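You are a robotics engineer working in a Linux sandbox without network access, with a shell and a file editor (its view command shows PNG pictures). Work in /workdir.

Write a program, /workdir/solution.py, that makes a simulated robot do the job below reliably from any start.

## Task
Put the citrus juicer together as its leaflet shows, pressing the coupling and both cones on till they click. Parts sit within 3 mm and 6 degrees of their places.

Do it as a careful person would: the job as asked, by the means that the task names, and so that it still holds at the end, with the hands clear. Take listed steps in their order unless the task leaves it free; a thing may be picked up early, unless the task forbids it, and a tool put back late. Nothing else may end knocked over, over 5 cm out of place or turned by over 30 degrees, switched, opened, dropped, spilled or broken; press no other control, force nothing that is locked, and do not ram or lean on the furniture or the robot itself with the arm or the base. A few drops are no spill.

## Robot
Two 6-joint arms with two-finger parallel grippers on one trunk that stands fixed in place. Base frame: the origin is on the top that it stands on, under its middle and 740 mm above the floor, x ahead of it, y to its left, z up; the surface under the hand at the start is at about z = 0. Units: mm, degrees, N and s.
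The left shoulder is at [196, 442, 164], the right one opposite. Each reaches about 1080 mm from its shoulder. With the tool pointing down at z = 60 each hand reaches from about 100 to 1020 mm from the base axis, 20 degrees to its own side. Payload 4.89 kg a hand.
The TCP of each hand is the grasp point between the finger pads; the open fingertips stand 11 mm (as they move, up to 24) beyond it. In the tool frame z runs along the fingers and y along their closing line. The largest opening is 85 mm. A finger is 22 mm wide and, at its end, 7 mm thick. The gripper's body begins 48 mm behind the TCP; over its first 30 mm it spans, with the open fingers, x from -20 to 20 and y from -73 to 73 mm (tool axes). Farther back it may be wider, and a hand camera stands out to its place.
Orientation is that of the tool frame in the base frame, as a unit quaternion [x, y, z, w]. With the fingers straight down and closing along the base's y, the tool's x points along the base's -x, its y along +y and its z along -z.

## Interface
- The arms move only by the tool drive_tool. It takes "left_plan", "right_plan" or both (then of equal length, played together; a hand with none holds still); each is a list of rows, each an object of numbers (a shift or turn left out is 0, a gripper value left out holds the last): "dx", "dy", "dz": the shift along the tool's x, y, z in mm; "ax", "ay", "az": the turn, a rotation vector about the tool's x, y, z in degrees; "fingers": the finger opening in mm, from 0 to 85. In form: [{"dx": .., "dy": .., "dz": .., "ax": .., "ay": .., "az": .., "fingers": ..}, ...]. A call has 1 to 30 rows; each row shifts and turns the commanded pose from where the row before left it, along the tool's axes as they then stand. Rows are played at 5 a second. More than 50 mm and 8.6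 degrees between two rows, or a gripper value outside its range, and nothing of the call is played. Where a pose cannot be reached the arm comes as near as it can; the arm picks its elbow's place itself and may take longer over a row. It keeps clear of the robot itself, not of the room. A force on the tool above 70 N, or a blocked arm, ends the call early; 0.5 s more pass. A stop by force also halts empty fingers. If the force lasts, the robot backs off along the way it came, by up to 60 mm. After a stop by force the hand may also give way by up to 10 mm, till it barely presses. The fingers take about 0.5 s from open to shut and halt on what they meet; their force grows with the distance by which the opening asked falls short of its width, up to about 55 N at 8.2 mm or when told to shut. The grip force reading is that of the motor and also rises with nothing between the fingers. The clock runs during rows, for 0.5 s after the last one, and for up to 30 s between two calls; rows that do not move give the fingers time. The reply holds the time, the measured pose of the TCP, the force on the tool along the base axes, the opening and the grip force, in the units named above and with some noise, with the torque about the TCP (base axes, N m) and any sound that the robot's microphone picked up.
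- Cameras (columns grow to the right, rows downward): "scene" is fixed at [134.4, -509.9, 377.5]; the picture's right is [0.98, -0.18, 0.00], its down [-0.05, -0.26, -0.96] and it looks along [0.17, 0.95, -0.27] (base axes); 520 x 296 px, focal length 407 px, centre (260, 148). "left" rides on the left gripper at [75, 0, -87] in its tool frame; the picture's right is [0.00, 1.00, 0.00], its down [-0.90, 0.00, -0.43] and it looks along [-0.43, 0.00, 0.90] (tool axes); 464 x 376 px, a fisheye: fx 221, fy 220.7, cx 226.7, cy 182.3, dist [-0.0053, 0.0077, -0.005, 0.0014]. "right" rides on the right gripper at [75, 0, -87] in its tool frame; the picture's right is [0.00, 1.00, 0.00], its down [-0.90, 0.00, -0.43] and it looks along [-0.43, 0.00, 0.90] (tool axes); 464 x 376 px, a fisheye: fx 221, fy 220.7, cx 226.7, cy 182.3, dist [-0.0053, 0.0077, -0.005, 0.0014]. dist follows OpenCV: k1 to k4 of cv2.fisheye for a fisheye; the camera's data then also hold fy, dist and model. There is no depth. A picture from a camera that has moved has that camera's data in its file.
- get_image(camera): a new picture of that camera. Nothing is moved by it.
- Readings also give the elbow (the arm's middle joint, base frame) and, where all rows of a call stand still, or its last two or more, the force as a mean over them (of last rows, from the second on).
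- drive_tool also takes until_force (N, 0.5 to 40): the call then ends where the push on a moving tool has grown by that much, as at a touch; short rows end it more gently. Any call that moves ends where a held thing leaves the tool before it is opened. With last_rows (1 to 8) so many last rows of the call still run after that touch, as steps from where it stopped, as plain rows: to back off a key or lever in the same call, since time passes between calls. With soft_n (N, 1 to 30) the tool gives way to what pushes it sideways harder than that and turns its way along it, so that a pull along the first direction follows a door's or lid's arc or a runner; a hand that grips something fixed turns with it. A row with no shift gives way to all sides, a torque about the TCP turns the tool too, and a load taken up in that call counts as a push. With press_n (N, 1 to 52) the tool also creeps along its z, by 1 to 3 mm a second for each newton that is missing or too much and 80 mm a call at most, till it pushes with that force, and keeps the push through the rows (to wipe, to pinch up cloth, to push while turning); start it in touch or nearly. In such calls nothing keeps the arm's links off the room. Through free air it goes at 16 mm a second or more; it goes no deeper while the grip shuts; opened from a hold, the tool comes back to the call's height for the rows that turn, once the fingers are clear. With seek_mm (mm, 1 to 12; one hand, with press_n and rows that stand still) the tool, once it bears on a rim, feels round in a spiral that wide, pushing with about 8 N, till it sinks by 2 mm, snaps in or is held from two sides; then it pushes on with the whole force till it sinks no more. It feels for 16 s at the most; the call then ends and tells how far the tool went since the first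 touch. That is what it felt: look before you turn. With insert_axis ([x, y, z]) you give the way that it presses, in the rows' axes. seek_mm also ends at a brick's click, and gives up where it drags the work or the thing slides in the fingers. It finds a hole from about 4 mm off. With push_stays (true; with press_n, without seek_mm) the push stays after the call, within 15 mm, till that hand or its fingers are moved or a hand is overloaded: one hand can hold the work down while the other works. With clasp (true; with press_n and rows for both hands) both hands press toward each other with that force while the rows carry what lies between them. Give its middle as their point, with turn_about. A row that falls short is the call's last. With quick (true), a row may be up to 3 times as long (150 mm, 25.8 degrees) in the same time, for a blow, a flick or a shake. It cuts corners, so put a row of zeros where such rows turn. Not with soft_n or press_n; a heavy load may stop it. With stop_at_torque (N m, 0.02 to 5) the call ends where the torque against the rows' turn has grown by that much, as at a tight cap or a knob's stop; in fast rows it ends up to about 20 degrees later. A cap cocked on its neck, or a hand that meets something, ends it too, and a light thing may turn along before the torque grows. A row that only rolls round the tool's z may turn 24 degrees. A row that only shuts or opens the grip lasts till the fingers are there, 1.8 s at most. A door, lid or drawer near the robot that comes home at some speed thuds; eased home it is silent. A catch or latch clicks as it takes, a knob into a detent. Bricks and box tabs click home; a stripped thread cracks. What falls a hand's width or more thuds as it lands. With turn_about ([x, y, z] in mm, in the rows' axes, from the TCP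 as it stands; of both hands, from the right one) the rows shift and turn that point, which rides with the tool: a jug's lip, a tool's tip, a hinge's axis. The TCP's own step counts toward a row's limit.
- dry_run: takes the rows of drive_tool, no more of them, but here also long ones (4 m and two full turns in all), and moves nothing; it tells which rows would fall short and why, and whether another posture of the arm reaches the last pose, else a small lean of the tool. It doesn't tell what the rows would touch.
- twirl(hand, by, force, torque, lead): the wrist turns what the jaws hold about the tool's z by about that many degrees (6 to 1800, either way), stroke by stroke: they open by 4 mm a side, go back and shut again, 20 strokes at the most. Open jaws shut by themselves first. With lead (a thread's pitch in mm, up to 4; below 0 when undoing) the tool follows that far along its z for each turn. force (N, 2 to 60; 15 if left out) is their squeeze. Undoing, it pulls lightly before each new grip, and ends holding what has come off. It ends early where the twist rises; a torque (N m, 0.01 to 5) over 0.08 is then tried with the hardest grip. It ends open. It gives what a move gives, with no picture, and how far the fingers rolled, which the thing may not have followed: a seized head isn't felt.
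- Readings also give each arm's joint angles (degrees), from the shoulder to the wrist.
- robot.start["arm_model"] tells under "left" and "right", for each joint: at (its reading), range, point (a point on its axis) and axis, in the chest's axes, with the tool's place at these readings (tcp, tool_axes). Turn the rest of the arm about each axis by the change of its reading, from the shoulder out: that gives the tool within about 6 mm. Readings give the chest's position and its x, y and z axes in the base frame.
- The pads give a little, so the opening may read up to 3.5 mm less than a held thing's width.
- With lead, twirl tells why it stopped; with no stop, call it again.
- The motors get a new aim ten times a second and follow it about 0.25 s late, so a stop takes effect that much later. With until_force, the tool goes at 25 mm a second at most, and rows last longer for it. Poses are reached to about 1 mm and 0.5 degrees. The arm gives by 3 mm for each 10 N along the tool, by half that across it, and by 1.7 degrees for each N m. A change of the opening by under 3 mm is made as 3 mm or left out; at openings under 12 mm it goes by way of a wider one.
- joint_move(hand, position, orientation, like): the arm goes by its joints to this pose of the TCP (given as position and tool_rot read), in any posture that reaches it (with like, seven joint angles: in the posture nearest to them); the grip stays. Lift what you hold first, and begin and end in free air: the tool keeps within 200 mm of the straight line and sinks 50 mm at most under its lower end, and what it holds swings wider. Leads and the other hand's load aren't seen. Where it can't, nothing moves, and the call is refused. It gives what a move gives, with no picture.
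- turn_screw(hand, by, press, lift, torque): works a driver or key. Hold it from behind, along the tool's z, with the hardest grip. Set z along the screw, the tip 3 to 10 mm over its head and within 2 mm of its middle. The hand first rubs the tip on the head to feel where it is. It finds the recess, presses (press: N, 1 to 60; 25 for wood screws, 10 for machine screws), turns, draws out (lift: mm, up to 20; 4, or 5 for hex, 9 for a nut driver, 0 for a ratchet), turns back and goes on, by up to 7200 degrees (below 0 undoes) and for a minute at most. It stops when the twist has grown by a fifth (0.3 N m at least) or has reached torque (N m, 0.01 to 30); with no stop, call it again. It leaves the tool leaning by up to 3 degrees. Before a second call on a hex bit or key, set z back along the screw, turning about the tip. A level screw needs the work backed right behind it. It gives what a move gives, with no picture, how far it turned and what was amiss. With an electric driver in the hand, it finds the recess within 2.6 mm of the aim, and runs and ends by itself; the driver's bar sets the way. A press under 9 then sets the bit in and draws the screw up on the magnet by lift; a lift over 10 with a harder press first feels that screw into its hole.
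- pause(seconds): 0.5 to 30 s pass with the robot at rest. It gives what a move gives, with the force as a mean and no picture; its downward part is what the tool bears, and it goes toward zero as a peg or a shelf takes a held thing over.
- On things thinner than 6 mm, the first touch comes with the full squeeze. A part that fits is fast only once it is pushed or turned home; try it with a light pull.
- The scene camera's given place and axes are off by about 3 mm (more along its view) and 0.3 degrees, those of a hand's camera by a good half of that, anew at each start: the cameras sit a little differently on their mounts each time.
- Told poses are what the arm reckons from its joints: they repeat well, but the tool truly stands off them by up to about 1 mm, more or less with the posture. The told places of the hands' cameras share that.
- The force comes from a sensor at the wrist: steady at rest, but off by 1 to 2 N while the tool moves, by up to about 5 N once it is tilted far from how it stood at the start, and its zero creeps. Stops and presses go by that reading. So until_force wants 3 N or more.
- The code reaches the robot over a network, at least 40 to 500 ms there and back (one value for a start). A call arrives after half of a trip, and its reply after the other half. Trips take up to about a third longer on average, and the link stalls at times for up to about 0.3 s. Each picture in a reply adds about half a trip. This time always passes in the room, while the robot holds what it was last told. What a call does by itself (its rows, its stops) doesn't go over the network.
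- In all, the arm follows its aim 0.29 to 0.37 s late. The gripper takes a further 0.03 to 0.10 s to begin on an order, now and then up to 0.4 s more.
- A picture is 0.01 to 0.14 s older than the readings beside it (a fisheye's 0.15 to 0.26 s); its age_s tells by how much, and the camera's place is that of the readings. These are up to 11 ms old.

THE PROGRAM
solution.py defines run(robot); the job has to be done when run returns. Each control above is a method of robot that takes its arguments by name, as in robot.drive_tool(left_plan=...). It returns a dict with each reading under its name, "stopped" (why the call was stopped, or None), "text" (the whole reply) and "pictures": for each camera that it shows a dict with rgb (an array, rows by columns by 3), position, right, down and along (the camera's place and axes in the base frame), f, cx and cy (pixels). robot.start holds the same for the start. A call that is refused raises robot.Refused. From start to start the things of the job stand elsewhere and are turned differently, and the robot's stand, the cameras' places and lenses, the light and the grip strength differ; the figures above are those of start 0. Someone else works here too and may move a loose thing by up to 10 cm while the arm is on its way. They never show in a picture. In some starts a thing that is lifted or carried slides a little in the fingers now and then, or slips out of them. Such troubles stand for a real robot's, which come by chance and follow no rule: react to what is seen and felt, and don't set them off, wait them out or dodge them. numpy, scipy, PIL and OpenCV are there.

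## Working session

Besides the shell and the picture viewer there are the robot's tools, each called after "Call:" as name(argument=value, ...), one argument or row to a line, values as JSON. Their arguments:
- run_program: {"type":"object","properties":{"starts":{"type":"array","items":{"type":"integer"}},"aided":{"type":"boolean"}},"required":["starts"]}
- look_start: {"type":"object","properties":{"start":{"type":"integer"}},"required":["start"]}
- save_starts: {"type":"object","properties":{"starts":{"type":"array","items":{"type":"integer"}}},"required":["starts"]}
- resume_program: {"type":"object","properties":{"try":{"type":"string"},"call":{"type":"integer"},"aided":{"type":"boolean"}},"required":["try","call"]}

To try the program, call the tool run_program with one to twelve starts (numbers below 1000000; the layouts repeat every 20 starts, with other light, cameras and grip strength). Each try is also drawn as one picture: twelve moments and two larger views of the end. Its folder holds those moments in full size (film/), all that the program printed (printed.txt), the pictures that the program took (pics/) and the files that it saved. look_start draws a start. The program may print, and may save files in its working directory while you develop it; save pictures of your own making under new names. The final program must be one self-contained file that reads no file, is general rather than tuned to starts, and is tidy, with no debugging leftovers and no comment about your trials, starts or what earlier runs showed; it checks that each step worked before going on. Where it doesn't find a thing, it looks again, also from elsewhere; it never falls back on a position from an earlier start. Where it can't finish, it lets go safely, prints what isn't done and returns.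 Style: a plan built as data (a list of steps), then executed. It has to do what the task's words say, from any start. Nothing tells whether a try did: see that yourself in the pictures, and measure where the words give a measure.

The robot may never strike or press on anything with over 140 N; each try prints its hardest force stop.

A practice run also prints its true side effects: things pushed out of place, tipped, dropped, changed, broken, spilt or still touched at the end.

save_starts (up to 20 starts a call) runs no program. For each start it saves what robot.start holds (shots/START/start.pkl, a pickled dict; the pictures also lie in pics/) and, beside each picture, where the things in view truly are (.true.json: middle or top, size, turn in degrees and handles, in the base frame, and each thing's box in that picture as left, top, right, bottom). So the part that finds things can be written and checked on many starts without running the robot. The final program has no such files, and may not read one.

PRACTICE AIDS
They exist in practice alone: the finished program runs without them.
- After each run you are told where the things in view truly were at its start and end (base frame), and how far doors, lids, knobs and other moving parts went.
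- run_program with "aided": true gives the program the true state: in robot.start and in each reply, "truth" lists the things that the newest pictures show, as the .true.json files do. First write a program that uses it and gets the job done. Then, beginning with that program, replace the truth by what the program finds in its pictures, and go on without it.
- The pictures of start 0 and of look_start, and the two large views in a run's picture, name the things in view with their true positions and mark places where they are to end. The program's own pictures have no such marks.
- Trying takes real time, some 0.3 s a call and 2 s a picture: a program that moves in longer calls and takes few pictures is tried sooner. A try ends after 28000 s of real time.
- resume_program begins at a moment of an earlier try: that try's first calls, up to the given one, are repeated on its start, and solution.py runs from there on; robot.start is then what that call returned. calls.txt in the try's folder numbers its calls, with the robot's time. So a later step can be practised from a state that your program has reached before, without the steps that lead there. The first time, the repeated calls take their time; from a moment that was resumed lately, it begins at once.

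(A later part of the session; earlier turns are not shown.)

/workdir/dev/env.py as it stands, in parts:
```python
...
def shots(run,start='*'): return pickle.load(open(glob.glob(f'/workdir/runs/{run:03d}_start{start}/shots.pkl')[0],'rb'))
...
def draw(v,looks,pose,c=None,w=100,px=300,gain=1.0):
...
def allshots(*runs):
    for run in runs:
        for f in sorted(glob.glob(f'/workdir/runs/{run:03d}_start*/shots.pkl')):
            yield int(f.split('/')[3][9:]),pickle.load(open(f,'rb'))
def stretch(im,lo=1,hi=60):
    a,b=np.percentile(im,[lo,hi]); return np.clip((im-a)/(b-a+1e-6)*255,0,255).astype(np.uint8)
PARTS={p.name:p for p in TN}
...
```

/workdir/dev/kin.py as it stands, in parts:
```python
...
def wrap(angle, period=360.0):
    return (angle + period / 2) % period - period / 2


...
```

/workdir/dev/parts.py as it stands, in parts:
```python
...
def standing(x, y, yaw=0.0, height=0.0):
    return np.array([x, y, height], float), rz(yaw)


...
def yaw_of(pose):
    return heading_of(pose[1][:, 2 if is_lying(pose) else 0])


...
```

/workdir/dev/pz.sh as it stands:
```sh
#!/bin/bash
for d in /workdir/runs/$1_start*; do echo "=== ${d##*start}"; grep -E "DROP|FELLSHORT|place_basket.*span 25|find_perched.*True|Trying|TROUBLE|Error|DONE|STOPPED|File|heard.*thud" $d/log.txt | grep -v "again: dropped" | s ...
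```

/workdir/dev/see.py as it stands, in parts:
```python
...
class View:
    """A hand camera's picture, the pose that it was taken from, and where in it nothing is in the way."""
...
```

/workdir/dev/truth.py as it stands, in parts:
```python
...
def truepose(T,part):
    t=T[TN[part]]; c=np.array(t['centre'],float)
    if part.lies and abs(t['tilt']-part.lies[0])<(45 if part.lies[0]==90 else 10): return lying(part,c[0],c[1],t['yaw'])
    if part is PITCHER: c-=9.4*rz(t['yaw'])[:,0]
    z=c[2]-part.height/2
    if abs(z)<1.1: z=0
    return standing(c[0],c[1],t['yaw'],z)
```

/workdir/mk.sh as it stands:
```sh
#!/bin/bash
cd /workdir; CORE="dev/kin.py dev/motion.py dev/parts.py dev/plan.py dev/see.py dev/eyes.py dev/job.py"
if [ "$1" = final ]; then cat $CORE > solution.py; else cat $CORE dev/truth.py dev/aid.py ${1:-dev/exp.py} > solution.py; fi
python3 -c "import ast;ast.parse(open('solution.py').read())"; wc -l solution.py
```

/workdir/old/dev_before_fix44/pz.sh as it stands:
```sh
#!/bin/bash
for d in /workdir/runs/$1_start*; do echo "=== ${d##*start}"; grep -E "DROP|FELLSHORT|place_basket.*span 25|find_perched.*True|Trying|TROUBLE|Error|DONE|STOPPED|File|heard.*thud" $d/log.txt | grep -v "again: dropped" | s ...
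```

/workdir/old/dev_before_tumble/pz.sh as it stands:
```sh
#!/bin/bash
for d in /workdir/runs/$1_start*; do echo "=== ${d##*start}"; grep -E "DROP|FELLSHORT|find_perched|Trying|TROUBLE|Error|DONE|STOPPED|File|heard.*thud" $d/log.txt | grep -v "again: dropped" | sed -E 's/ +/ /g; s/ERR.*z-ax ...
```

View /workdir/runs/047_start1010/film.png

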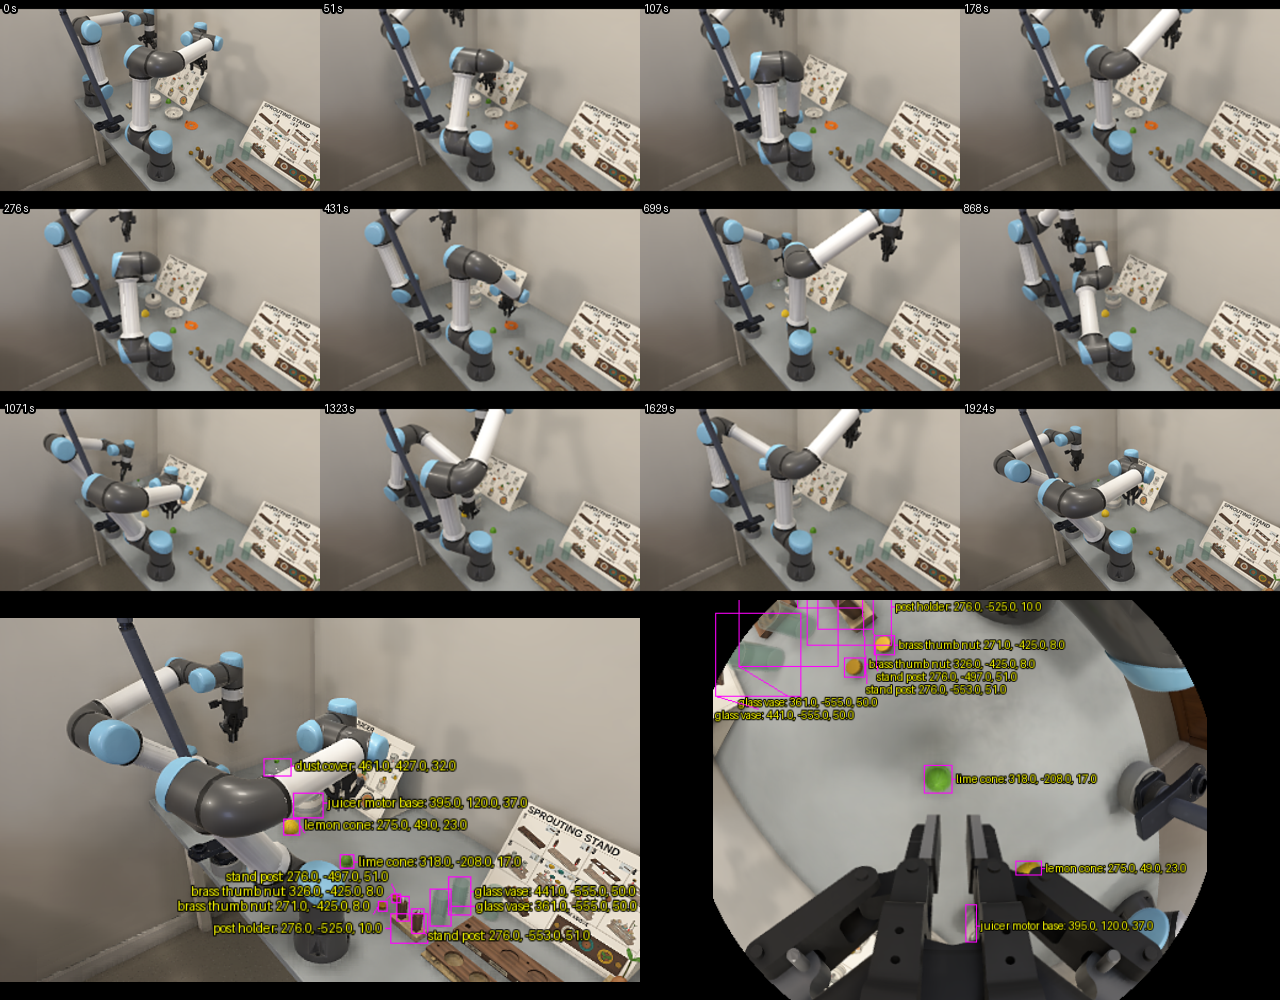

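```bash
cd /workdir && python3 - <<'E'
import glob,re,cv2,numpy as np
T={int(l.split()[0]):float(l.split()[1]) for l in open('runs/047_start1010/calls.txt') if l[0].isdigit()}
fs=[f for f in sorted(glob.glob('runs/047_start1010/pics/*.png'),key=lambda f:int(f.split('/')[-1].split('_')[0])) if 425<T.get(int(f.split('/')[-1].split('_')[0]),0)<560][:16]
ims=[]
for f in fs:
    n=int(f.split('/')[-1].split('_')[0]); im=cv2.resize(cv2.imread(f),None,fx=.7,fy=.7); cv2.putText(im,f'{n} {T[n]:.0f}s',(4,16),0,.5,(0,0,255),2); ims.append(im)
while len(ims)%4: ims.append(ims[0]*0)
cv2.imwrite('v/a.png',np.vstack([np.hstack(ims[i:i+4]) for i in range(0,len(ims),4)]))
E
```

```text
(no output)
```

View /workdir/v/a.png

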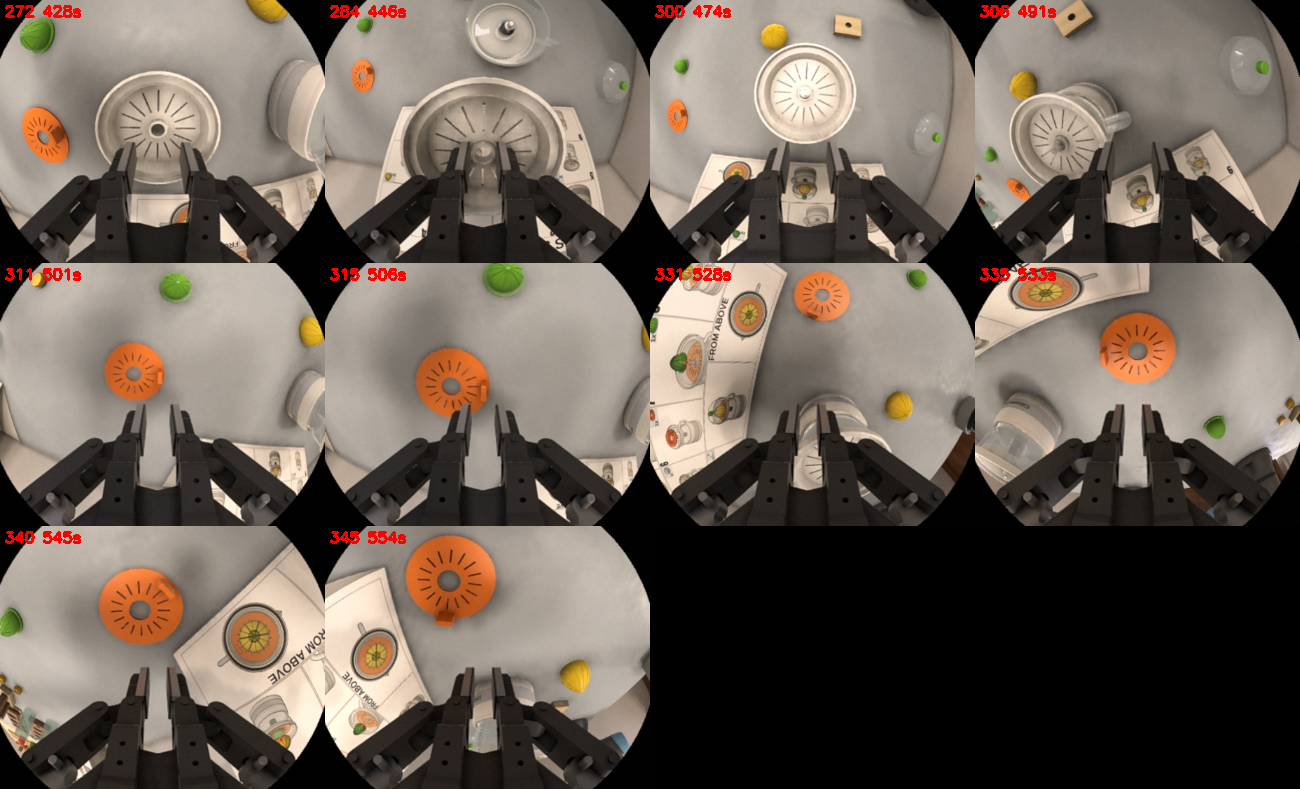

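```bash
cd /workdir && cat > /tmp/sheet.py <<'E'
import glob,re,cv2,numpy as np,sys
d,t0,t1=sys.argv[1],float(sys.argv[2]),float(sys.argv[3]); k=float(sys.argv[4]) if len(sys.argv)>4 else .7
T={int(l.split()[0]):float(l.split()[1]) for l in open(f'/workdir/runs/{d}/calls.txt') if l[0].isdigit()}
num=lambda f:int(f.split('/')[-1].split('_')[0])
fs=[f for f in sorted(glob.glob(f'/workdir/runs/{d}/pics/*.png'),key=num) if t0<T.get(num(f),0)<t1][:12]
ims=[]
for f in fs:
    im=cv2.resize(cv2.imread(f),None,fx=k,fy=k); cv2.putText(im,f'{num(f)} {T[num(f)]:.0f}s',(4,16),0,.5,(0,0,255),2); ims.append(im)
w=min(4,len(ims))
while len(ims)%w: ims.append(ims[0]*0)
cv2.imwrite('/workdir/v/a.png',np.vstack([np.hstack(ims[i:i+w]) for i in range(0,len(ims),w)]))
E
python3 /tmp/sheet.py 047_start1010 556 660
```

```text
(no output)
```

View /workdir/v/a.png

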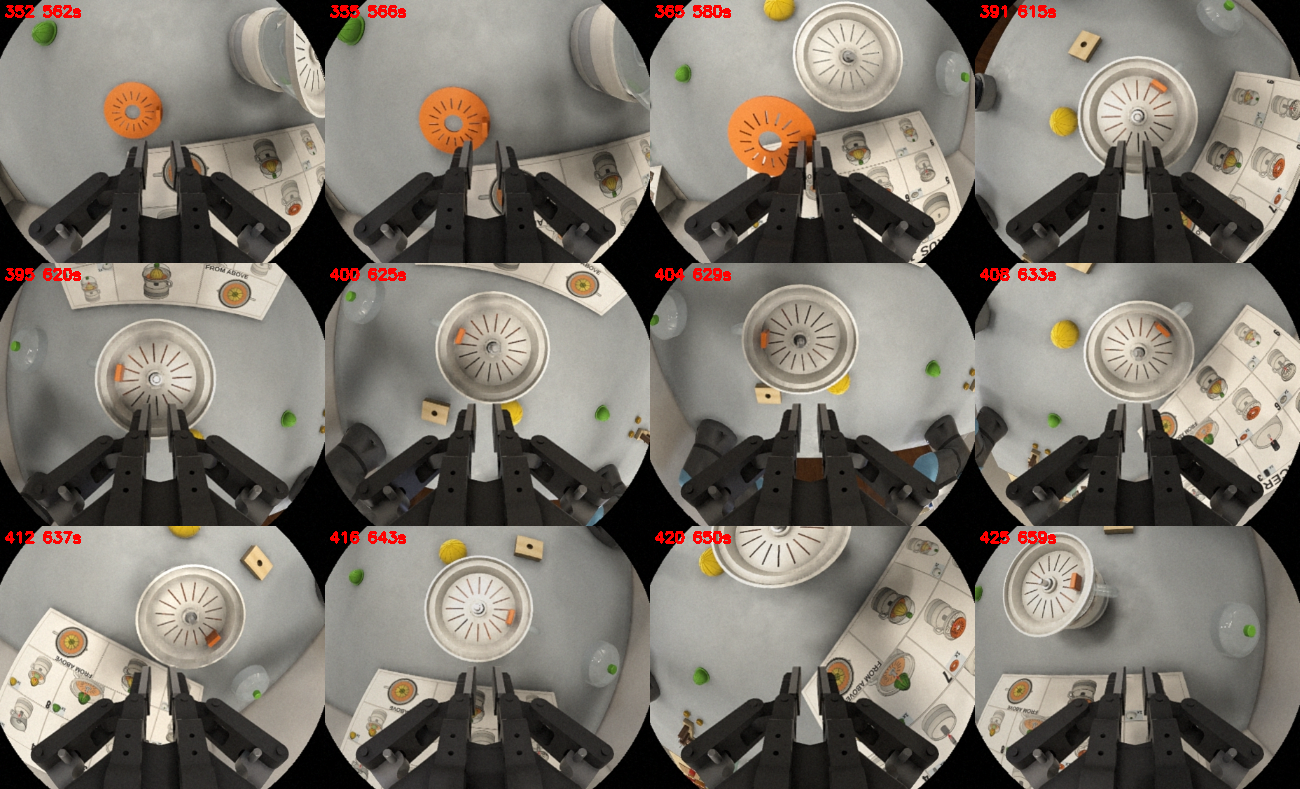

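```bash
cd /workdir && sed -n 366,392p runs/047_start1010/calls.txt | tr '\n' ';'; ./mk.sh
```

```text
366 581.8 s pause;367 582.0 s get_image;368 584.6 s dry_run;369 586.6 s drive_tool;370 587.9 s pause;371 588.1 s get_image;372 588.7 s dry_run;373 591.8 s drive_tool;374 593.1 s pause;375 593.3 s get_image;376 593.9 s dry_run;377 597.2 s drive_tool;378 598.4 s pause;379 598.6 s get_image;380 599.2 s dry_run;381 602.7 s drive_tool;382 603.9 s pause;383 604.2 s get_image;384 604.7 s dry_run;385 607.0 s drive_tool;386 608.2 s pause;387 608.4 s get_image;388 609.0 s dry_run;389 613.3 s drive_tool;390 614.5 s pause;391 614.7 s get_image;392 615.2 s dry_run;2065 solution.py
```

Call:
run_program(
  starts=[1010,1012,1009,1011],
  aided=true,
)

```text
start 1010: the program ran to its end; ended at 1642 s after 1176 calls; force stops 1, the hardest at 70 N; side effects: none; picture: runs/048_start1010/film.png
truly, at the start (base frame, mm): juicer motor base middle [395.0, 120.0, 37.0], turned 77.0 degrees; drive spindle middle [242.0, 199.0, 31.0], turned -91.0 degrees; juice pitcher middle [432.0, 272.0, 30.0], turned -1.0 degrees; pulp basket middle [435.0, -71.0, 13.0], turned 89.0 degrees; pulp control ring middle [451.0, -234.0, 12.0], turned 105.0 degrees; dust cover middle [461.0, 427.0, 32.0], turned 179.0 degrees; drive coupling middle [238.0, -104.0, 11.0], turned 171.0 degrees; lime cone middle [506.0, 80.0, 17.0], turned 95.0 degrees; lemon cone middle [275.0, 49.0, 23.0], turned 97.0 degrees; citrus juicer leaflet middle [640.0, 100.0, 133.0], turned -90.0 degrees
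truly, at the end (base frame, mm): juicer motor base middle [394.0, 118.0, 37.0], turned 77.0 degrees; drive spindle middle [242.0, 199.0, 31.0], turned -91.0 degrees; juice pitcher middle [432.0, 272.0, 30.0], turned -1.0 degrees; pulp basket middle [435.0, -71.0, 13.0], turned 89.0 degrees; pulp control ring middle [451.0, -234.0, 12.0], turned 105.0 degrees; dust cover middle [461.0, 427.0, 32.0], turned 179.0 degrees; drive coupling middle [394.0, 118.0, 77.0], turned 149.0 degrees; lime cone middle [321.0, -210.0, 17.0], turned 95.0 degrees; lemon cone middle [275.0, 49.0, 23.0], turned 97.0 degrees; citrus juicer leaflet middle [640.0, 100.0, 133.0], turned -90.0 degrees; spindle holder middle [242.0, 199.0, 9.0], turned -91.0 degrees

start 1012: the program ran to its end; ended at 778 s after 528 calls; force stops 0; side effects: none; picture: runs/048_start1012/film.png
truly, at the start (base frame, mm): juicer motor base middle [344.0, 52.0, 37.0], turned -55.0 degrees; drive spindle middle [316.0, 193.0, 31.0], turned -106.0 degrees; juice pitcher middle [456.0, 275.0, 30.0], turned 0.0 degrees; pulp basket middle [561.0, -189.0, 13.0], turned -87.0 degrees; pulp control ring middle [267.0, -250.0, 12.0], turned 81.0 degrees; dust cover middle [264.0, 388.0, 32.0], turned -62.0 degrees; drive coupling middle [280.0, 268.0, 11.0], turned 10.0 degrees; lime cone middle [493.0, 41.0, 17.0], turned 92.0 degrees; lemon cone middle [224.0, 191.0, 23.0], turned -112.0 degrees; citrus juicer leaflet middle [644.0, 112.0, 133.0], turned -91.0 degrees; spindle holder middle [316.0, 193.0, 9.0], turned -106.0 degrees
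truly, at the end (base frame, mm): juicer motor base middle [344.0, 52.0, 37.0], turned -55.0 degrees; drive spindle middle [344.0, 52.0, 103.0], turned 68.0 degrees; juice pitcher middle [350.0, 44.0, 92.0], turned -54.0 degrees; pulp basket middle [344.0, 52.0, 119.0], turned -87.0 degrees; pulp control ring middle [344.0, 51.0, 121.0], turned -54.0 degrees; dust cover middle [343.0, 51.0, 157.0], turned -62.0 degrees; lime cone middle [344.0, 52.0, 133.0], turned 62.0 degrees; lemon cone middle [344.0, 52.0, 142.0], turned -130.0 degrees; spindle holder middle [316.0, 193.0, 9.0], turned -106.0 degrees; citrus juicer leaflet middle [644.0, 112.0, 133.0], turned -91.0 degrees

start 1009: the program ran to its end; ended at 1574 s after 1205 calls; force stops 1, the hardest at 112 N; side effects: none; picture: runs/048_start1009/film.png
truly, at the start (base frame, mm): juicer motor base middle [355.0, 537.0, 37.0], turned 37.0 degrees; drive spindle middle [304.0, 688.0, 31.0], turned -105.0 degrees; juice pitcher middle [124.0, 799.0, 30.0], turned 176.0 degrees; pulp basket middle [418.0, 356.0, 13.0], turned -91.0 degrees; pulp control ring middle [410.0, 214.0, 12.0], turned 8.0 degrees; dust cover middle [416.0, 923.0, 32.0], turned -156.0 degrees; drive coupling middle [216.0, 364.0, 11.0], turned -118.0 degrees; lime cone middle [227.0, 443.0, 17.0], turned -28.0 degrees; lemon cone middle [207.0, 618.0, 23.0], turned -160.0 degrees; glass vase middle [361.0, -55.0, 50.0], turned -90.0 degrees; glass vase middle [441.0, -55.0, 50.0], turned -90.0 degrees; stand post middle [276.0, 3.0, 51.0], turned -90.0 degrees; stand post middle [276.0, -53.0, 51.0], turned -90.0 degrees; brass thumb nut middle [326.0, 75.0, 8.0], turned -90.0 degrees; glass vase middle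 [494.0, -130.0, 50.0], turned -90.0 degrees; post holder middle [276.0, -25.0, 10.0], turned -90.0 degrees
truly, at the end (base frame, mm): juicer motor base middle [355.0, 537.0, 37.0], turned 38.0 degrees; juice pitcher middle [360.0, 546.0, 92.0], turned 58.0 degrees; pulp basket middle [355.0, 539.0, 126.0], turned -104.0 degrees; pulp control ring middle [355.0, 540.0, 127.0], turned 58.0 degrees; dust cover middle [416.0, 923.0, 32.0], turned -156.0 degrees; drive coupling middle [355.0, 537.0, 77.0], turned -69.0 degrees; lime cone middle [353.0, 560.0, 135.0], turned -73.0 degrees; lemon cone middle [207.0, 618.0, 23.0], turned -160.0 degrees; spindle holder middle [304.0, 688.0, 9.0], turned -105.0 degrees; citrus juicer leaflet middle [638.0, 543.0, 133.0], turned -90.0 degrees

start 1011: the program ran to its end; ended at 897 s after 550 calls; force stops 0; side effects: none; picture: runs/048_start1011/film.png
truly, at the start (base frame, mm): juicer motor base middle [206.0, 319.0, 37.0], turned 163.0 degrees; drive spindle middle [177.0, 478.0, 31.0], turned -72.0 degrees; juice pitcher middle [378.0, 569.0, 30.0], turned -2.0 degrees; pulp basket middle [388.0, 187.0, 13.0], turned 103.0 degrees; pulp control ring middle [99.0, 160.0, 12.0], turned 177.0 degrees; dust cover middle [172.0, 703.0, 32.0], turned -117.0 degrees; drive coupling middle [264.0, 198.0, 11.0], turned 158.0 degrees; lime cone middle [437.0, 402.0, 17.0], turned -149.0 degrees; lemon cone middle [345.0, 443.0, 23.0], turned -62.0 degrees; brass thumb nut middle [276.0, -125.0, 8.0], turned -90.0 degrees; brass thumb nut middle [221.0, -125.0, 8.0], turned -90.0 degrees; stand post middle [226.0, -197.0, 51.0], turned -90.0 degrees; glass vase middle [391.0, -255.0, 50.0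], turned -90.0 degrees; glass vase middle [311.0, -255.0, 50.0], turned -90.0 degrees; stand post middle [226.0, -253.0, 51.0], turned -90.0 degrees; post holder middle [226.0, -225.0, 10.0], turned -90.0 degrees
truly, at the end (base frame, mm): juicer motor base middle [206.0, 319.0, 37.0], turned 163.0 degrees; drive spindle middle [207.0, 320.0, 103.0], turned -42.0 degrees; juice pitcher middle [197.0, 322.0, 92.0], turned 167.0 degrees; pulp basket middle [206.0, 320.0, 119.0], turned 119.0 degrees; pulp control ring middle [206.0, 320.0, 121.0], turned 166.0 degrees; dust cover middle [206.0, 320.0, 157.0], turned -117.0 degrees; lime cone middle [207.0, 320.0, 133.0], turned -149.0 degrees; lemon cone middle [207.0, 320.0, 142.0], turned -15.0 degrees; spindle holder middle [177.0, 478.0, 9.0], turned -72.0 degrees; citrus juicer leaflet middle [590.0, 400.0, 133.0], turned -90.0 degrees
```

```bash
cd /workdir && dev/pz.sh 048 16; python3 dev/lg.py 48 1010 100 330 . | cut -c1-170 | head -70
```

```text
=== 1009
 373 STOPPED stopped in row 3 (left hand): the force on the tool passed its limit at 112 N (the readings are from after the stop); the commanded pose 
! the ring isn't in its seat.
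 409 FP ring True [0.29] 0.84 at [356.9 535.6 138.1] yaw 45 z [0.05 0.1 0.99] TRUE [357.0, 536.0, 138.0] 7
! the ring isn't to be seen.
! the ring sits askew.
! a move was refused (row 12 steps farther than a row can; nothing moved).
! the lime didn't click.
! the left arm didn't get through.
! the fingers didn't get hold of the lime.
! the left arm didn't get through.
! the fingers didn't get hold of the lime.
! the left arm didn't get through.
TROUBLE all tries have failed
=== 1010
 134 heard thud
 134 STOPPED stopped in row 5 (right hand): the held thing left the tool; the commanded pose is now the measured one
! the right arm didn't get through.
! the coupling didn't go in.
! the coupling didn't click.
1419 STOPPED stopped in row 1 (right hand): the force on the tool passed its limit at 70 N (the readings are from after the stop); the commanded pose 
! the coupling didn't click.
TROUBLE all tries have failed
=== 1011
! the pitcher has moved.
 414 STOPPED stopped in row 3 (right hand): the held thing left the tool; the commanded pose is now the measured one
! the right arm didn't get through.
! no hand reaches the pitcher.
DONE
=== 1012
 155 STOPPED stopped in row 6 (right hand): the held thing left the tool; the commanded pose is now the measured one
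! the right arm didn't get through.
DONE
===== 1010
104 read_coupling [0.74, 0.41, 0.52] T at [237.7 -105. 11. ] yaw 171 lying ERR [-0.3 -1. 0. ] yaw 0 tilt 91
104 choose right seat lean 38 w 22
106 grip r 36.0 -> 35.6 [281.7 -135.9 562.4] [1.1 -0.4 -1.2]
120 track coupling T 0.79 at [237.7 -105. 11. ] yaw 171 lying ERR [-0.3 -1. 0. ] yaw 0 tilt 91
125 track coupling T 0.77 at [237.7 -105. 11. ] yaw 171 lying ERR [-0.3 -1. 0. ] yaw 0 tilt 91
131 grip r 0 -> 22.0 [225.1 -103. 25.7] [1.6 -1.2 1.1]
134 insert coupling
134 heard thud
134 STOPPED stopped in row 5 (right hand): the held thing left the tool
134 Trying again: the right arm didn't get through.
137 put_back coupling
139 grip r 0 -> 0.0 [270.1 -82.4 296.9] [1.3 -0.8 -0.9]
141 grip r 30 -> 29.9 [270.1 -82.4 296.9] [1.3 -0.7 -1. ]
143 retrieve coupling
143 search coupling
148 find coupling T at [231.3 -166.3 15. ] yaw 0 ERR [-0.7 -0.3 0. ] yaw -159 tilt 180
148 pick coupling
152 read_coupling [0.69, 0.57, 0.28] T at [231.3 -166.3 15. ] yaw 10 ERR [-0.7 -0.3 -0. ] yaw -149 tilt 180
152 choose left seat lean 0 w 22
154 grip l 36.0 -> 36.4 [392.8 289.2 560. ] [0.2 0. 0. ]
166 track coupling T 0.72 at [232.1 -166.9 15. ] yaw 10 ERR [0.1 -0.9 -0. ] yaw -149 tilt 180
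170 track coupling T 0.71 at [232.5 -166.6 15. ] yaw 10 ERR [0.5 -0.6 -0. ] yaw -149 tilt 180
176 grip l 0 -> 22.0 [232.5 -166.6 31.9] [-0.2 -0.2 0.5]
180 insert coupling
184 track base T 0.71 at [394.9 119.7 37. ] yaw 77 ERR [-0.1 -0.3 0. ] yaw 0
194 . [394.8 119.4 111.7] [-0.1 -0.3 0.7] 21.6
194 push
195 . [394.8 119.4 111.7] [-0.9 0.2 2.9] 21.6
196 . [394.5 119.5 111.6] [-0.2 -0.8 7.8] 21.6
198 . [394.5 119.5 111.6] [-0.3 -0.7 10.5] 21.6
199 . [394.4 119.5 111.6] [-1.6 -0.3 15.6] 21.6
200 . [394.6 119.5 111.6] [0.6 -0.3 1. ] 21.6
200 sink short 17.9
200 tap_about
202 . [395. 120.6 111.5] [-0.1 0.4 3.7] 21.6
204 . [395.3 119.5 111.6] [-0.9 0.9 3.5] 21.6
207 . [395.4 121.3 111.5] [-1.1 0.5 3.5] 21.6
209 . [394.3 120. 111.3] [1.7 -1.4 2.1] 21.6
211 . [396.4 119.9 111.4] [-0.3 0.3 3. ] 21.6
214 . [394.9 121.1 111.3] [-0.4 -0.2 3.1] 21.6
216 . [394.4 119.1 111.3] [-1.5 1.4 3.6] 21.6
218 . [396.4 120.3 111. ] [-1.5 -0.3 3.5] 21.6
220 . [394.3 121. 111.2] [2.4 -1.4 0.7] 21.6
223 . [395.6 119. 111.1] [-0.6 0.1 2.5] 21.6
225 . [395.8 121.5 111. ] [-1.5 -2.5 1.5] 21.6
227 . [393.8 119.6 111. ] [-0.3 0.7 2.5] 21.6
230 . [396.5 119.9 111.1] [-1.4 0.4 3. ] 21.6
232 . [394.5 121.4 111. ] [1.9 -1.7 1.5] 21.6
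234 . [394.6 118.5 110.8] [-0.1 0.3 2.8] 21.6
235 . [394.6 118.5 110.8] [0.3 -0.2 1.1] 21.6
235 push
236 . [394.6 118.5 110.8] [-0.6 0.1 3.4] 21.6
238 . [394.5 118.4 110.8] [-0.7 3. 8.1] 21.6
239 . [394.4 118.6 110.8] [-0.8 0.2 10.4] 21.6
240 . [394.3 118.5 110.8] [-1.3 2. 14.8] 21.6
241 . [394.3 118.5 110.7] [-0.2 0. 0.4] 21.6
241 sink short 17.0
243 . [395.9 120.3 110.9] [-2.8 -2.4 1.6] 21.6
246 . [393. 119.9 110.9] [-0.1 0.5 1.1] 21.6
248 . [395.3 118.3 111.1] [-2.9 2.3 1.7] 21.6
250 . [394.7 121.4 111.1] [-0.1 -0.2 1.3] 21.6
252 . [394. 118.6 110.9] [1.3 3.3 1.4] 21.6
255 . [396.5 119.6 111.1] [-2.8 2.4 1.4] 21.6
257 . [394. 121. 111.] [2.8 -1.7 1.3] 21.6
259 . [395.2 118.6 110.7] [-1.2 4.7 2. ] 21.6
260 . [395.2 118.6 110.6] [0.2 0. 0.4] 21.6
260 push
262 . [395.2 118.4 110.7] [-1.4 4.2 3.6] 21.6
263 . [395. 118.4 110.6] [-0.8 3.9 7.9] 21.6
```

```bash
cd /workdir && grep -v " \. \[" runs/048_start1010/log.txt | awk '$1>=330 || /Trying/' | grep -v "look\|push$\|push  *$\|sink  short 1[67]" | cut -c1-150 | sed -E 's/ +/ /g' | head -48; grep -n "look" runs/048_start1010/log.txt | awk '$2>=145 && $2<=172'; cat dev/env.py | head -40
```

```text
Trying again: the right arm didn't get through.
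Trying again: the drive coupling didn't go in.
 330 pick drive coupling
 330 orient drive coupling None at [ 230. -150. 15.] yaw 0 ERR [-244. -266. -86.] yaw -152 tilt 174
 330 choose left seat lean 0 w 22
 332 grip l 36.0 -> 36.4 [ 231.4 -151.5 94.5] [ 0.1 -0.2 -0.4]
 335 track drive coupling True 0.72 at [ 229.8 -152.2 15. ] yaw 0 ERR [-0.2 -1.2 0. ] yaw -143 tilt 180
 340 track drive coupling True 0.71 at [ 230.3 -151.8 15. ] yaw 0 ERR [ 0.3 -0.8 0. ] yaw -143 tilt 180
 346 grip l 0 -> 22.0 [ 230.2 -151.9 31.6] [0.3 0.1 0.9]
 349 insert drive coupling
 353 track motor base True 0.73 at [393.4 118. 37. ] yaw 77 ERR [-0.6 -1. 0. ] yaw 0 tilt 0
 364 sink short 0.0
 384 grip l 30 -> 31.0 [393.5 117.6 87.4] [0.3 0.5 0.7]
 386 press_home drive coupling
 388 grip l 8 -> 7.2 [393.9 118.3 133. ] [-0.4 0.1 0. ]
 416 grip l 18 -> 18.4 [393. 118.2 116.6] [0.3 0.4 0.3]
Trying again: the drive coupling didn't click.
 417 pick drive coupling
 417 orient drive coupling None at [393.4 118. 77. ] yaw 0 ERR [-76.6 18. -41. ] yaw -143 tilt 180
 417 choose right seat lean 0 w 22
 419 grip r 36.0 -> 36.0 [ 17.3 -67.4 563.4] [ 1.7 -0.2 -0.8]
 429 track drive coupling True 0.75 at [393.2 117.5 77. ] yaw 0 ERR [ 0.2 -0.5 0. ] yaw -143 tilt 180
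 434 track drive coupling True 0.75 at [393.2 118.2 77. ] yaw 0 ERR [0.2 0.2 0. ] yaw -143 tilt 180
 440 grip r 0 -> 21.6 [393.5 117.2 93.7] [ 0.9 -0.1 -0.2]
 443 insert drive coupling
 447 track motor base True 0.75 at [393.4 118.2 37. ] yaw 77 ERR [-0.6 -0.8 0. ] yaw 0 tilt 0
 458 sink short 0.1
 480 grip r 30 -> 31.0 [393.1 117.4 86.4] [ 0.9 0. -0.4]
 481 press_home drive coupling
 483 grip r 8 -> 7.6 [392.4 117.8 131.4] [ 1.2 0.4 -0.9]
 514 grip r 18 -> 17.6 [393.7 117.5 116.2] [ 1.2 0.1 -0.2]
Trying again: the drive coupling didn't click.
 515 pick drive coupling
 515 orient drive coupling None at [393.4 118.2 77. ] yaw 0 ERR [-17.6 -76.8 -48. ] yaw -143 tilt 180
 515 choose left seat lean 0 w 22
 517 grip l 36.0 -> 36.4 [415. 375.6 563.5] [1. 0. 0.6]
 527 track drive coupling True 0.74 at [393.1 117.1 77. ] yaw 0 ERR [ 0.1 -0.9 0. ] yaw -143 tilt 180
 531 track drive coupling True 0.74 at [393.4 117.3 77. ] yaw 0 ERR [ 0.4 -0.7 0. ] yaw -143 tilt 180
 537 grip l 0 -> 21.6 [394. 117.1 93.9] [0.7 1. 0.4]
 540 insert drive coupling
 544 track motor base True 0.73 at [393.5 118.2 37. ] yaw 77 ERR [-0.5 -0.8 0. ] yaw 0 tilt 0
 555 sink short 0.1
 575 grip l 30 -> 29.5 [394.6 118.1 87.6] [0.3 0.1 0. ]
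 576 press_home drive coupling
 578 grip l 8 -> 7.6 [394. 118. 132.8] [0.6 0.4 0. ]
 606 grip l 18 -> 17.6 [393.8 118. 116.7] [0.7 0.6 0.6]
Trying again: the drive coupling didn't click.
 608 pick drive coupling
57: 148      look 12 r [291. -84. 254.]
60: 152       look 13 r [ 240. -160.  205.]
65: 166    look 14 l [ 155. -159.  212.]
67: 170    look 15 l [ 156. -160.  167.]
import sys,pickle,glob,json,time
sys.path.insert(0,'/workdir/dev')
from sheet import *
for f in ('kin','motion','parts','plan','see','eyes','job'): exec(open(f'/workdir/dev/{f}.py').read())
def shots(run,start='*'): return pickle.load(open(glob.glob(f'/workdir/runs/{run:03d}_start{start}/shots.pkl')[0],'rb'))
def bgr(im): return np.ascontiguousarray(np.clip(im,0,255).astype(np.uint8)[...,::-1])
def survey(s):
    f=[g for g in glob.glob(f'/workdir/runs/*_start{s}/shots.pkl') if 9<=int(g.split('/')[3][:3])<=11][0]
    return pickle.load(open(f,'rb'))
_start=pickle.load(open('/workdir/shots/0/start.pkl','rb'))
class _R: start=_start
_B=Body(_R)
MOUNT=np.array([75.,0,-87])
np.set_printoptions(suppress=True,linewidth=170)
def mkview(sh,err=np.zeros(3),fingers=True):
    h=sh['hand']; _B.state=sh['state']
    v=View(sh['pic'],_B.pose(h),MOUNT+err)
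    if fingers:
        for b in finger_bodies(_B.gap(h)): v.hide(placed(v.tool,b))
        balls=joined(_B.shape(h)[:5]+_B.shape(_B.other(h))+[(MAST[None,:,:3],MAST[:,3])])
        v.hide_balls(balls[0][0],balls[1])
    return v
def draw(v,looks,pose,c=None,w=100,px=300,gain=1.0):
    c=pose[0] if c is None else c
    d=unit(c-v.camera[0]); u=unit(v.camera[1][:,0]-d*(v.camera[1][:,0]@d)); t=np.cross(d,u); D=np.linalg.norm(c-v.camera[0])
    g=(np.indices((px,px))[::-1]+.5)*w/px-w/2
    pix=v.project(c+g[0][...,None]*u+g[1][...,None]*t)
    im=bgr(v.sample(v.rgb,pix)*gain); im[v.sample(v.shown,pix)==0,0]=200
    for body,tint in looks:
        P=placed(pose,outline((v.camera[0]-pose[0])@pose[1],body))-v.camera[0]
        for p in np.stack([P@u,P@t],-1)/(P@d)[:,None]*D*px/w+px/2-.5: cv2.circle(im,tuple(np.round(p*16).astype(int)),10,(255,0,255),-1,cv2.LINE_AA,4)
    return im
exec(open('/workdir/dev/truth.py').read())
def allshots(*runs):
    for run in runs:
        for f in sorted(glob.glob(f'/workdir/runs/{run:03d}_start*/shots.pkl')):
            yield int(f.split('/')[3][9:]),pickle.load(open(f,'rb'))
def stretch(im,lo=1,hi=60):
    a,b=np.percentile(im,[lo,hi]); return np.clip((im-a)/(b-a+1e-6)*255,0,255).astype(np.uint8)
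PARTS={p.name:p for p in TN}
```

```bash
cd /workdir && python3 dev/lg.py 48 1009 345 412 . | cut -c1-150 | head -40
```

```text
===== 1009
348 track ring T 0.9 at [409.6 214. 11.5] yaw 9 ERR [-0.4 -0. 0. ] yaw 1
354 grip l 0 -> 6.0 [447. 220.5 38.6] [-0.2 0.6 0.6]
357 insert ring
362 track basket T 0.6 at [355.6 536.4 119. ] yaw 0 ERR [0.6 0.4 0. ] yaw 91
373 . [384.3 561.3 147.6] [0.7 0.3 0.2] 6.0
373 sink short 0.1
373 STOPPED stopped in row 3 (left hand): the force on the tool passed its limit at 112 N (the readings are from after the stop)
376 grip l 14 -> 14.0 [384.6 561.8 148. ] [-0.1 0.7 -0.3]
378 check_seat ring
382 track ring F 0.31 at [355.1 536.2 120.5] yaw 39 ERR [-1.9 0.2 -17.5] yaw -6 tilt 7
382 find ring F at [355.1 536.2 120.5] yaw 39 ERR [-1.9 0.2 -17.5] yaw -6 tilt 7
386 track ring F 0.35 at [355.1 536.2 120.5] yaw 39 ERR [-1.9 0.2 -17.5] yaw -6 tilt 7
386 find ring F at [355.1 536.2 120.5] yaw 39 ERR [-1.9 0.2 -17.5] yaw -6 tilt 7
389 track ring F 0.24 at [355.1 536.2 120.5] yaw 39 ERR [-1.9 0.2 -17.5] yaw -6 tilt 7
389 find ring F at [355.1 536.2 120.5] yaw 39 ERR [-1.9 0.2 -17.5] yaw -6 tilt 7
389 Trying again: the ring isn't in its seat.
389 retrieve ring
389 search ring
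409 find_perched ring T [0.29] 0.84 at [356.9 535.6 138.1] yaw 45 ERR [-0.1 -0.4 0.1] yaw 0 tilt 7 z-axis [0.05 0.1 0.99] TRUE [357.0, 536.0, 138.0] 7
409 pick ring
409 choose left seat lean 7 w 6
```

```bash
cd /workdir && python3 - <<'E'
import glob
d='runs/047_start1010'
C=[l.split() for l in open(d+'/calls.txt') if l[0].isdigit()]
G=[(int(c[0]),float(c[1])) for c in C if c[3]=='get_image']
P=sorted(int(f.split('/')[-1].split('_')[0]) for f in glob.glob(d+'/pics/*.png'))[3:]
print(len(G),len(P)); i=P.index(365); print(list(zip(P,G))[i-2:i+3])
a,b=G[i][0],G[i+1][0]; print([' '.join(c) for c in C if a<=int(c[0])<=b])
E
grep -c "" runs/047_start1010/printed.txt; head -5 runs/047_start1010/printed.txt | cut -c1-200
```

```text
242 242
[(352, (310, 498.0)), (355, (313, 502.3)), (365, (322, 515.0)), (391, (347, 555.4)), (395, (351, 561.9))]
['322 515.0 s get_image', '323 515.4 s dry_run', '324 517.1 s drive_tool', '325 519.3 s drive_tool', '326 520.5 s pause', '327 521.6 s drive_tool', '328 523.9 s drive_tool', '329 526.3 s drive_tool', '330 527.4 s drive_tool', '331 528.4 s drive_tool', '332 529.5 s drive_tool', '333 530.6 s drive_tool', '334 531.9 s drive_tool', '335 533.0 s drive_tool', '336 536.3 s drive_tool', '337 538.6 s drive_tool', '338 540.9 s drive_tool', '339 543.1 s drive_tool', '340 545.4 s drive_tool', '341 547.5 s drive_tool', '342 549.2 s drive_tool', '343 550.9 s drive_tool', '344 551.3 s dry_run', '345 554.0 s drive_tool', '346 555.2 s pause', '347 555.4 s get_image']
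25
Trying again: the right arm didn't get through.
Trying again: the right arm didn't get through.
Trying again: the pulp control ring isn't in its seat.
Trying again: the pulp control ring isn't to be seen.
Trying again: the pulp control ring isn't to be seen.
```

```bash
cd /workdir && cat > /tmp/a.py <<'E'
exec(open('/workdir/dev/env.py').read())
S=shots(48,1010); ims=[]
for i in (13,14,15):
    v=View(S[i]['pic'],(np.array(S[i]['state'][S[i]['hand']+'_position']),Rotation.from_quat(S[i]['state'][S[i]['hand']+'_tool_rot']).as_matrix()),S[i]['mount'])
    ims.append(stretch(draw(v,[],standing(232,-166,0,30),w=40,px=260),1,45))
S=shots(48,1009)
for i,s in enumerate(S):
    if s['tag'].startswith('fit:ring check_seat') and len(ims)<5:
        v=View(s['pic'],(np.array(s['state'][s['hand']+'_position']),Rotation.from_quat(s['state'][s['hand']+'_tool_rot']).as_matrix()),s['mount'])
        ims.append(draw(v,[],standing(355,537,0,120),w=190,px=260)); print({k:(t['centre'],t['tilt']) for k,t in s['truth'].items() if 'basket' in k or 'ring' in k or 'pitcher' in k})
cv2.imwrite('/workdir/v/a.png',np.hstack(ims))
E
python3 /tmp/a.py
```

```text
{'juice pitcher': ([361.0, 544.0, 92.0], 0), 'pulp basket': ([347.0, 526.0, 130.0], 19), 'pulp control ring': ([357.0, 536.0, 138.0], 7)}
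{'juice pitcher': ([361.0, 544.0, 92.0], 0), 'pulp basket': ([347.0, 526.0, 130.0], 19), 'pulp control ring': ([357.0, 536.0, 138.0], 7)}
```

View /workdir/v/a.png

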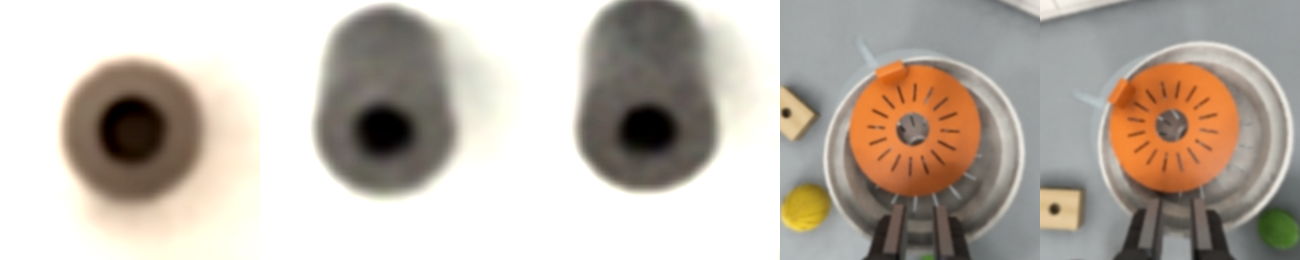

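```bash
cd /workdir
grep -B4 "passed its limit" runs/048_start1010/log.txt | cut -c1-120; cat > /tmp/b.py <<'E'
exec(open('/workdir/dev/env.py').read())
import re
# true movement of pitcher and basket across the release of basket / ring
for run in (40,46,48):
  for s,S in allshots(run):
    L=open(f'/workdir/runs/{run:03d}_start{s}/log.txt').read()
    out=[]
    for name in ('basket','ring'):
        for i in range(1,len(S)):
            if S[i]['tag'].startswith(f'fit:{name} check_seat') and 'insert' in S[i-1]['tag']:
                a,b=S[i-1]['truth'],S[i]['truth']
                f=lambda n:'%d/%+d'%(round(math.dist(a[n]['centre'],b[n]['centre'])),wrap(yaw_of(truepose(b,PARTS[n]))-yaw_of(truepose(a,PARTS[n]))))
                out.append(name+' p '+f('juice pitcher')+(' b '+f('pulp basket') if name=='ring' else ''))
    m=re.findall(r'choose \w+ seat lean (\d+) w 6\n',L); z=re.findall(r'grip . 14 -> (\S+) \[.* (\S+) ?\] \[',L)
    print(run,s,out,m[-1:],z[-1:])
E
python3 /tmp/b.py; cat /tmp/mc.py
```

```text
1416     . [394.7 119.2  93.3] [-0.6 -3.5 39.9] 21.6
1417     . [394.6 119.6  92.2] [-2.8 -1.8 41. ] 21.6
1418     . [394.7 119.4  90.9] [-1.7 -3.6 42.9] 21.6
1419     . [394.6 119.4  90.4] [ 0.4 -0.9 43.9] 21.6
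1419     STOPPED stopped in row 1 (right hand): the force on the tool passed its limit at 70 N (the readings are from af
40 307 ['basket p 0/+0', 'ring p 0/+0 b 1/+0'] ['0'] [('13.9', '148.')]
40 310 ['basket p 0/+0', 'ring p 0/+0 b 1/+0'] ['0'] [('13.9', '147.2')]
40 311 ['basket p 0/+0', 'ring p 0/+0 b 1/+0'] ['30'] [('14.0', '150.3')]
40 340 ['basket p 0/+0', 'ring p 0/+0 b 0/+0'] ['10'] [('14.0', '150.8')]
40 352 ['basket p 1/+0', 'ring p 1/+0 b 1/+0'] ['0'] [('13.5', '147.3')]
40 353 ['basket p 0/+0', 'ring p 1/+0 b 2/+0'] ['0'] [('14.1', '148.1')]
40 354 ['basket p 1/+0', 'ring p 1/+0 b 2/+0'] ['0'] [('14.0', '148.1')]
40 355 ['basket p 0/+0', 'ring p 1/+1 b 1/+0'] ['0'] [('14.0', '148.4')]
40 356 ['basket p 0/+0', 'ring p 0/+0 b 1/+0'] ['0'] [('14.0', '148.6')]
40 357 ['basket p 1/+0', 'ring p 0/+0 b 1/+0'] ['0'] [('14.0', '148.1')]
40 358 ['basket p 1/+0', 'ring p 0/+0 b 0/+0'] ['0'] [('14.0', '148.3')]
40 359 ['basket p 0/+0', 'ring p 1/+0 b 1/+0'] ['0'] [('14.0', '148.4')]
46 242 ['basket p 0/+0', 'ring p 0/+1 b 0/+0'] ['0'] [('14.0', '147.6')]
46 303 ['basket p 1/+0', 'ring p 0/+0 b 1/+0'] ['40'] [('14.1', '148.7')]
46 359 ['basket p 0/+0', 'ring p 1/+0 b 1/+0'] ['0'] [('14.0', '150.6')]
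46 360 ['basket p 0/+0', 'ring p 0/+0 b 1/+0'] ['10'] [('13.9', '149.8')]
46 361 ['basket p 0/+0', 'ring p 0/+0 b 0/+0'] ['0'] [('14.0', '148.6')]
46 362 ['basket p 2/-11', 'ring p 0/+0 b 1/+1'] ['0'] [('14.0', '147.7')]
46 363 ['basket p 1/+0', 'ring p 0/+0 b 1/+0'] ['40'] [('14.0', '148.9')]
46 364 ['basket p 0/+0', 'ring p 1/+0 b 2/-1'] ['0'] [('14.1', '147.3')]
46 365 ['basket p 0/+0', 'ring p 1/+1 b 1/+0'] ['0'] [('14.0', '147.2')]
46 366 ['basket p 1/+0', 'ring p 0/+0 b 0/+0'] ['1'] [('14.0', '150.5')]
46 367 ['basket p 0/+0', 'ring p 0/+0 b 2/+0'] ['0'] [('13.9', '148.5')]
46 368 ['basket p 0/+0', 'ring p 0/+0 b 0/+0'] ['0'] [('14.0', '148.4')]
48 1009 ['basket p 0/+0', 'ring p 1/+19 b 17/+1', 'ring p 1/+0 b 5/+2'] ['0'] [('14.0', '154.9')]
48 1010 [] [] []
48 1011 ['basket p 0/+0', 'ring p 0/+0 b 1/+0'] ['30'] [('14.1', '149.7')]
48 1012 ['basket p 0/+0', 'ring p 1/+0 b 1/+0'] ['0'] [('13.9', '147.3')]
exec(open('/tmp/g1.py').read().replace('__main__','x').replace("ORDER=[s[2] for s in PLAN[1:]]",""))
W={0:806,5:1007,9:1052,1:554,10:551,11:857,2:551,3:851,4:752,6:647,7:548,8:551,12:551,13:551,14:953,15:650,16:857,17:854,18:551,19:953}
L={s:S for s,S in allshots(9,10,11)}
def setup(s):
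    J,T=world(s,L[s]); J.room.wall=W[s]; J.room.leaflet=(T['citrus juicer leaflet']['centre'][0]-97,W[s]-455); J.room.right_end=W[s]-960
    for p in TN:
        if p is not SPINDLE: J.take_note(p,truepose(T,p))
    return J
def way(J,p,row):
    J.keep_free=[J.where[p][0]]
    while not J.picks(p) and (o:=J.neighbour(p)):
        c=J.choose(o); row.append(f'WAY {o.name}'); J.note(o,c.goal)
    J.keep_free=[]
def play(J,row,hook=None):
    for p in ORDER[3:]:
        for k in range(3):
            if J.ahead(p).picks(p): break
            way(J,p,row); c=J.choose(p); row.append(f'GATHER {p.name}'); J.note(p,c.goal)
    for p in ORDER[1:]:
        if hook: hook(p)
        for k in range(5):
            way(J,p,row); c=J.choose(p)
            row.append(c.hand[0]+('' if c.to_seat else '*')); J.note(p,c.goal)
            if c.to_seat: break
        else: raise Trouble('loop '+p.name)
        J.fitted.append(p)
def moved(seed):
    rng=np.random.default_rng(seed); s=seed%20; J=setup(s)
    p=BASE if rng.random()<0.5 else [COUPLING,HOLDER,PITCHER,BASKET,RING,LIME,LEMON,COVER][rng.integers(8)]
    for _ in range(200):
        pose=(J.where[p][0]+rng.uniform(55,100)*rz(rng.uniform(0,360))[:,0],J.where[p][1]); P=np.array(posts_of(p,pose)); pts=np.c_[P[:,:2],np.zeros(len(P))+1][None]
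        ok=min(J.room.from_things(pts,P[:,2],{p,SPINDLE} if p is HOLDER else {p})[0],J.room.from_fixtures(pts,P[:,2])[0]+10)>5
        ok&=all(math.dist(q[:2],a[:2])-q[2]>r for q in P for a,r in ((J.arms['left'].root,85),(J.arms['right'].root,85),(UP,70))) and pose[0][0]>60
        if ok: break
    J.take_note(p,pose); return J,p,pose
if __name__=='__main__':
  for seed in range(int(sys.argv[1]),int(sys.argv[2])):
    J,p,pose=moved(seed); row=[]; t0=time.time()
    try: play(J,row); res='ok'
    except Trouble as e: res='FAIL '+str(e)
    print(seed,p.name,pose[0].round(),res,' '.join(row),'%.0fs'%(time.time()-t0),flush=True)
```

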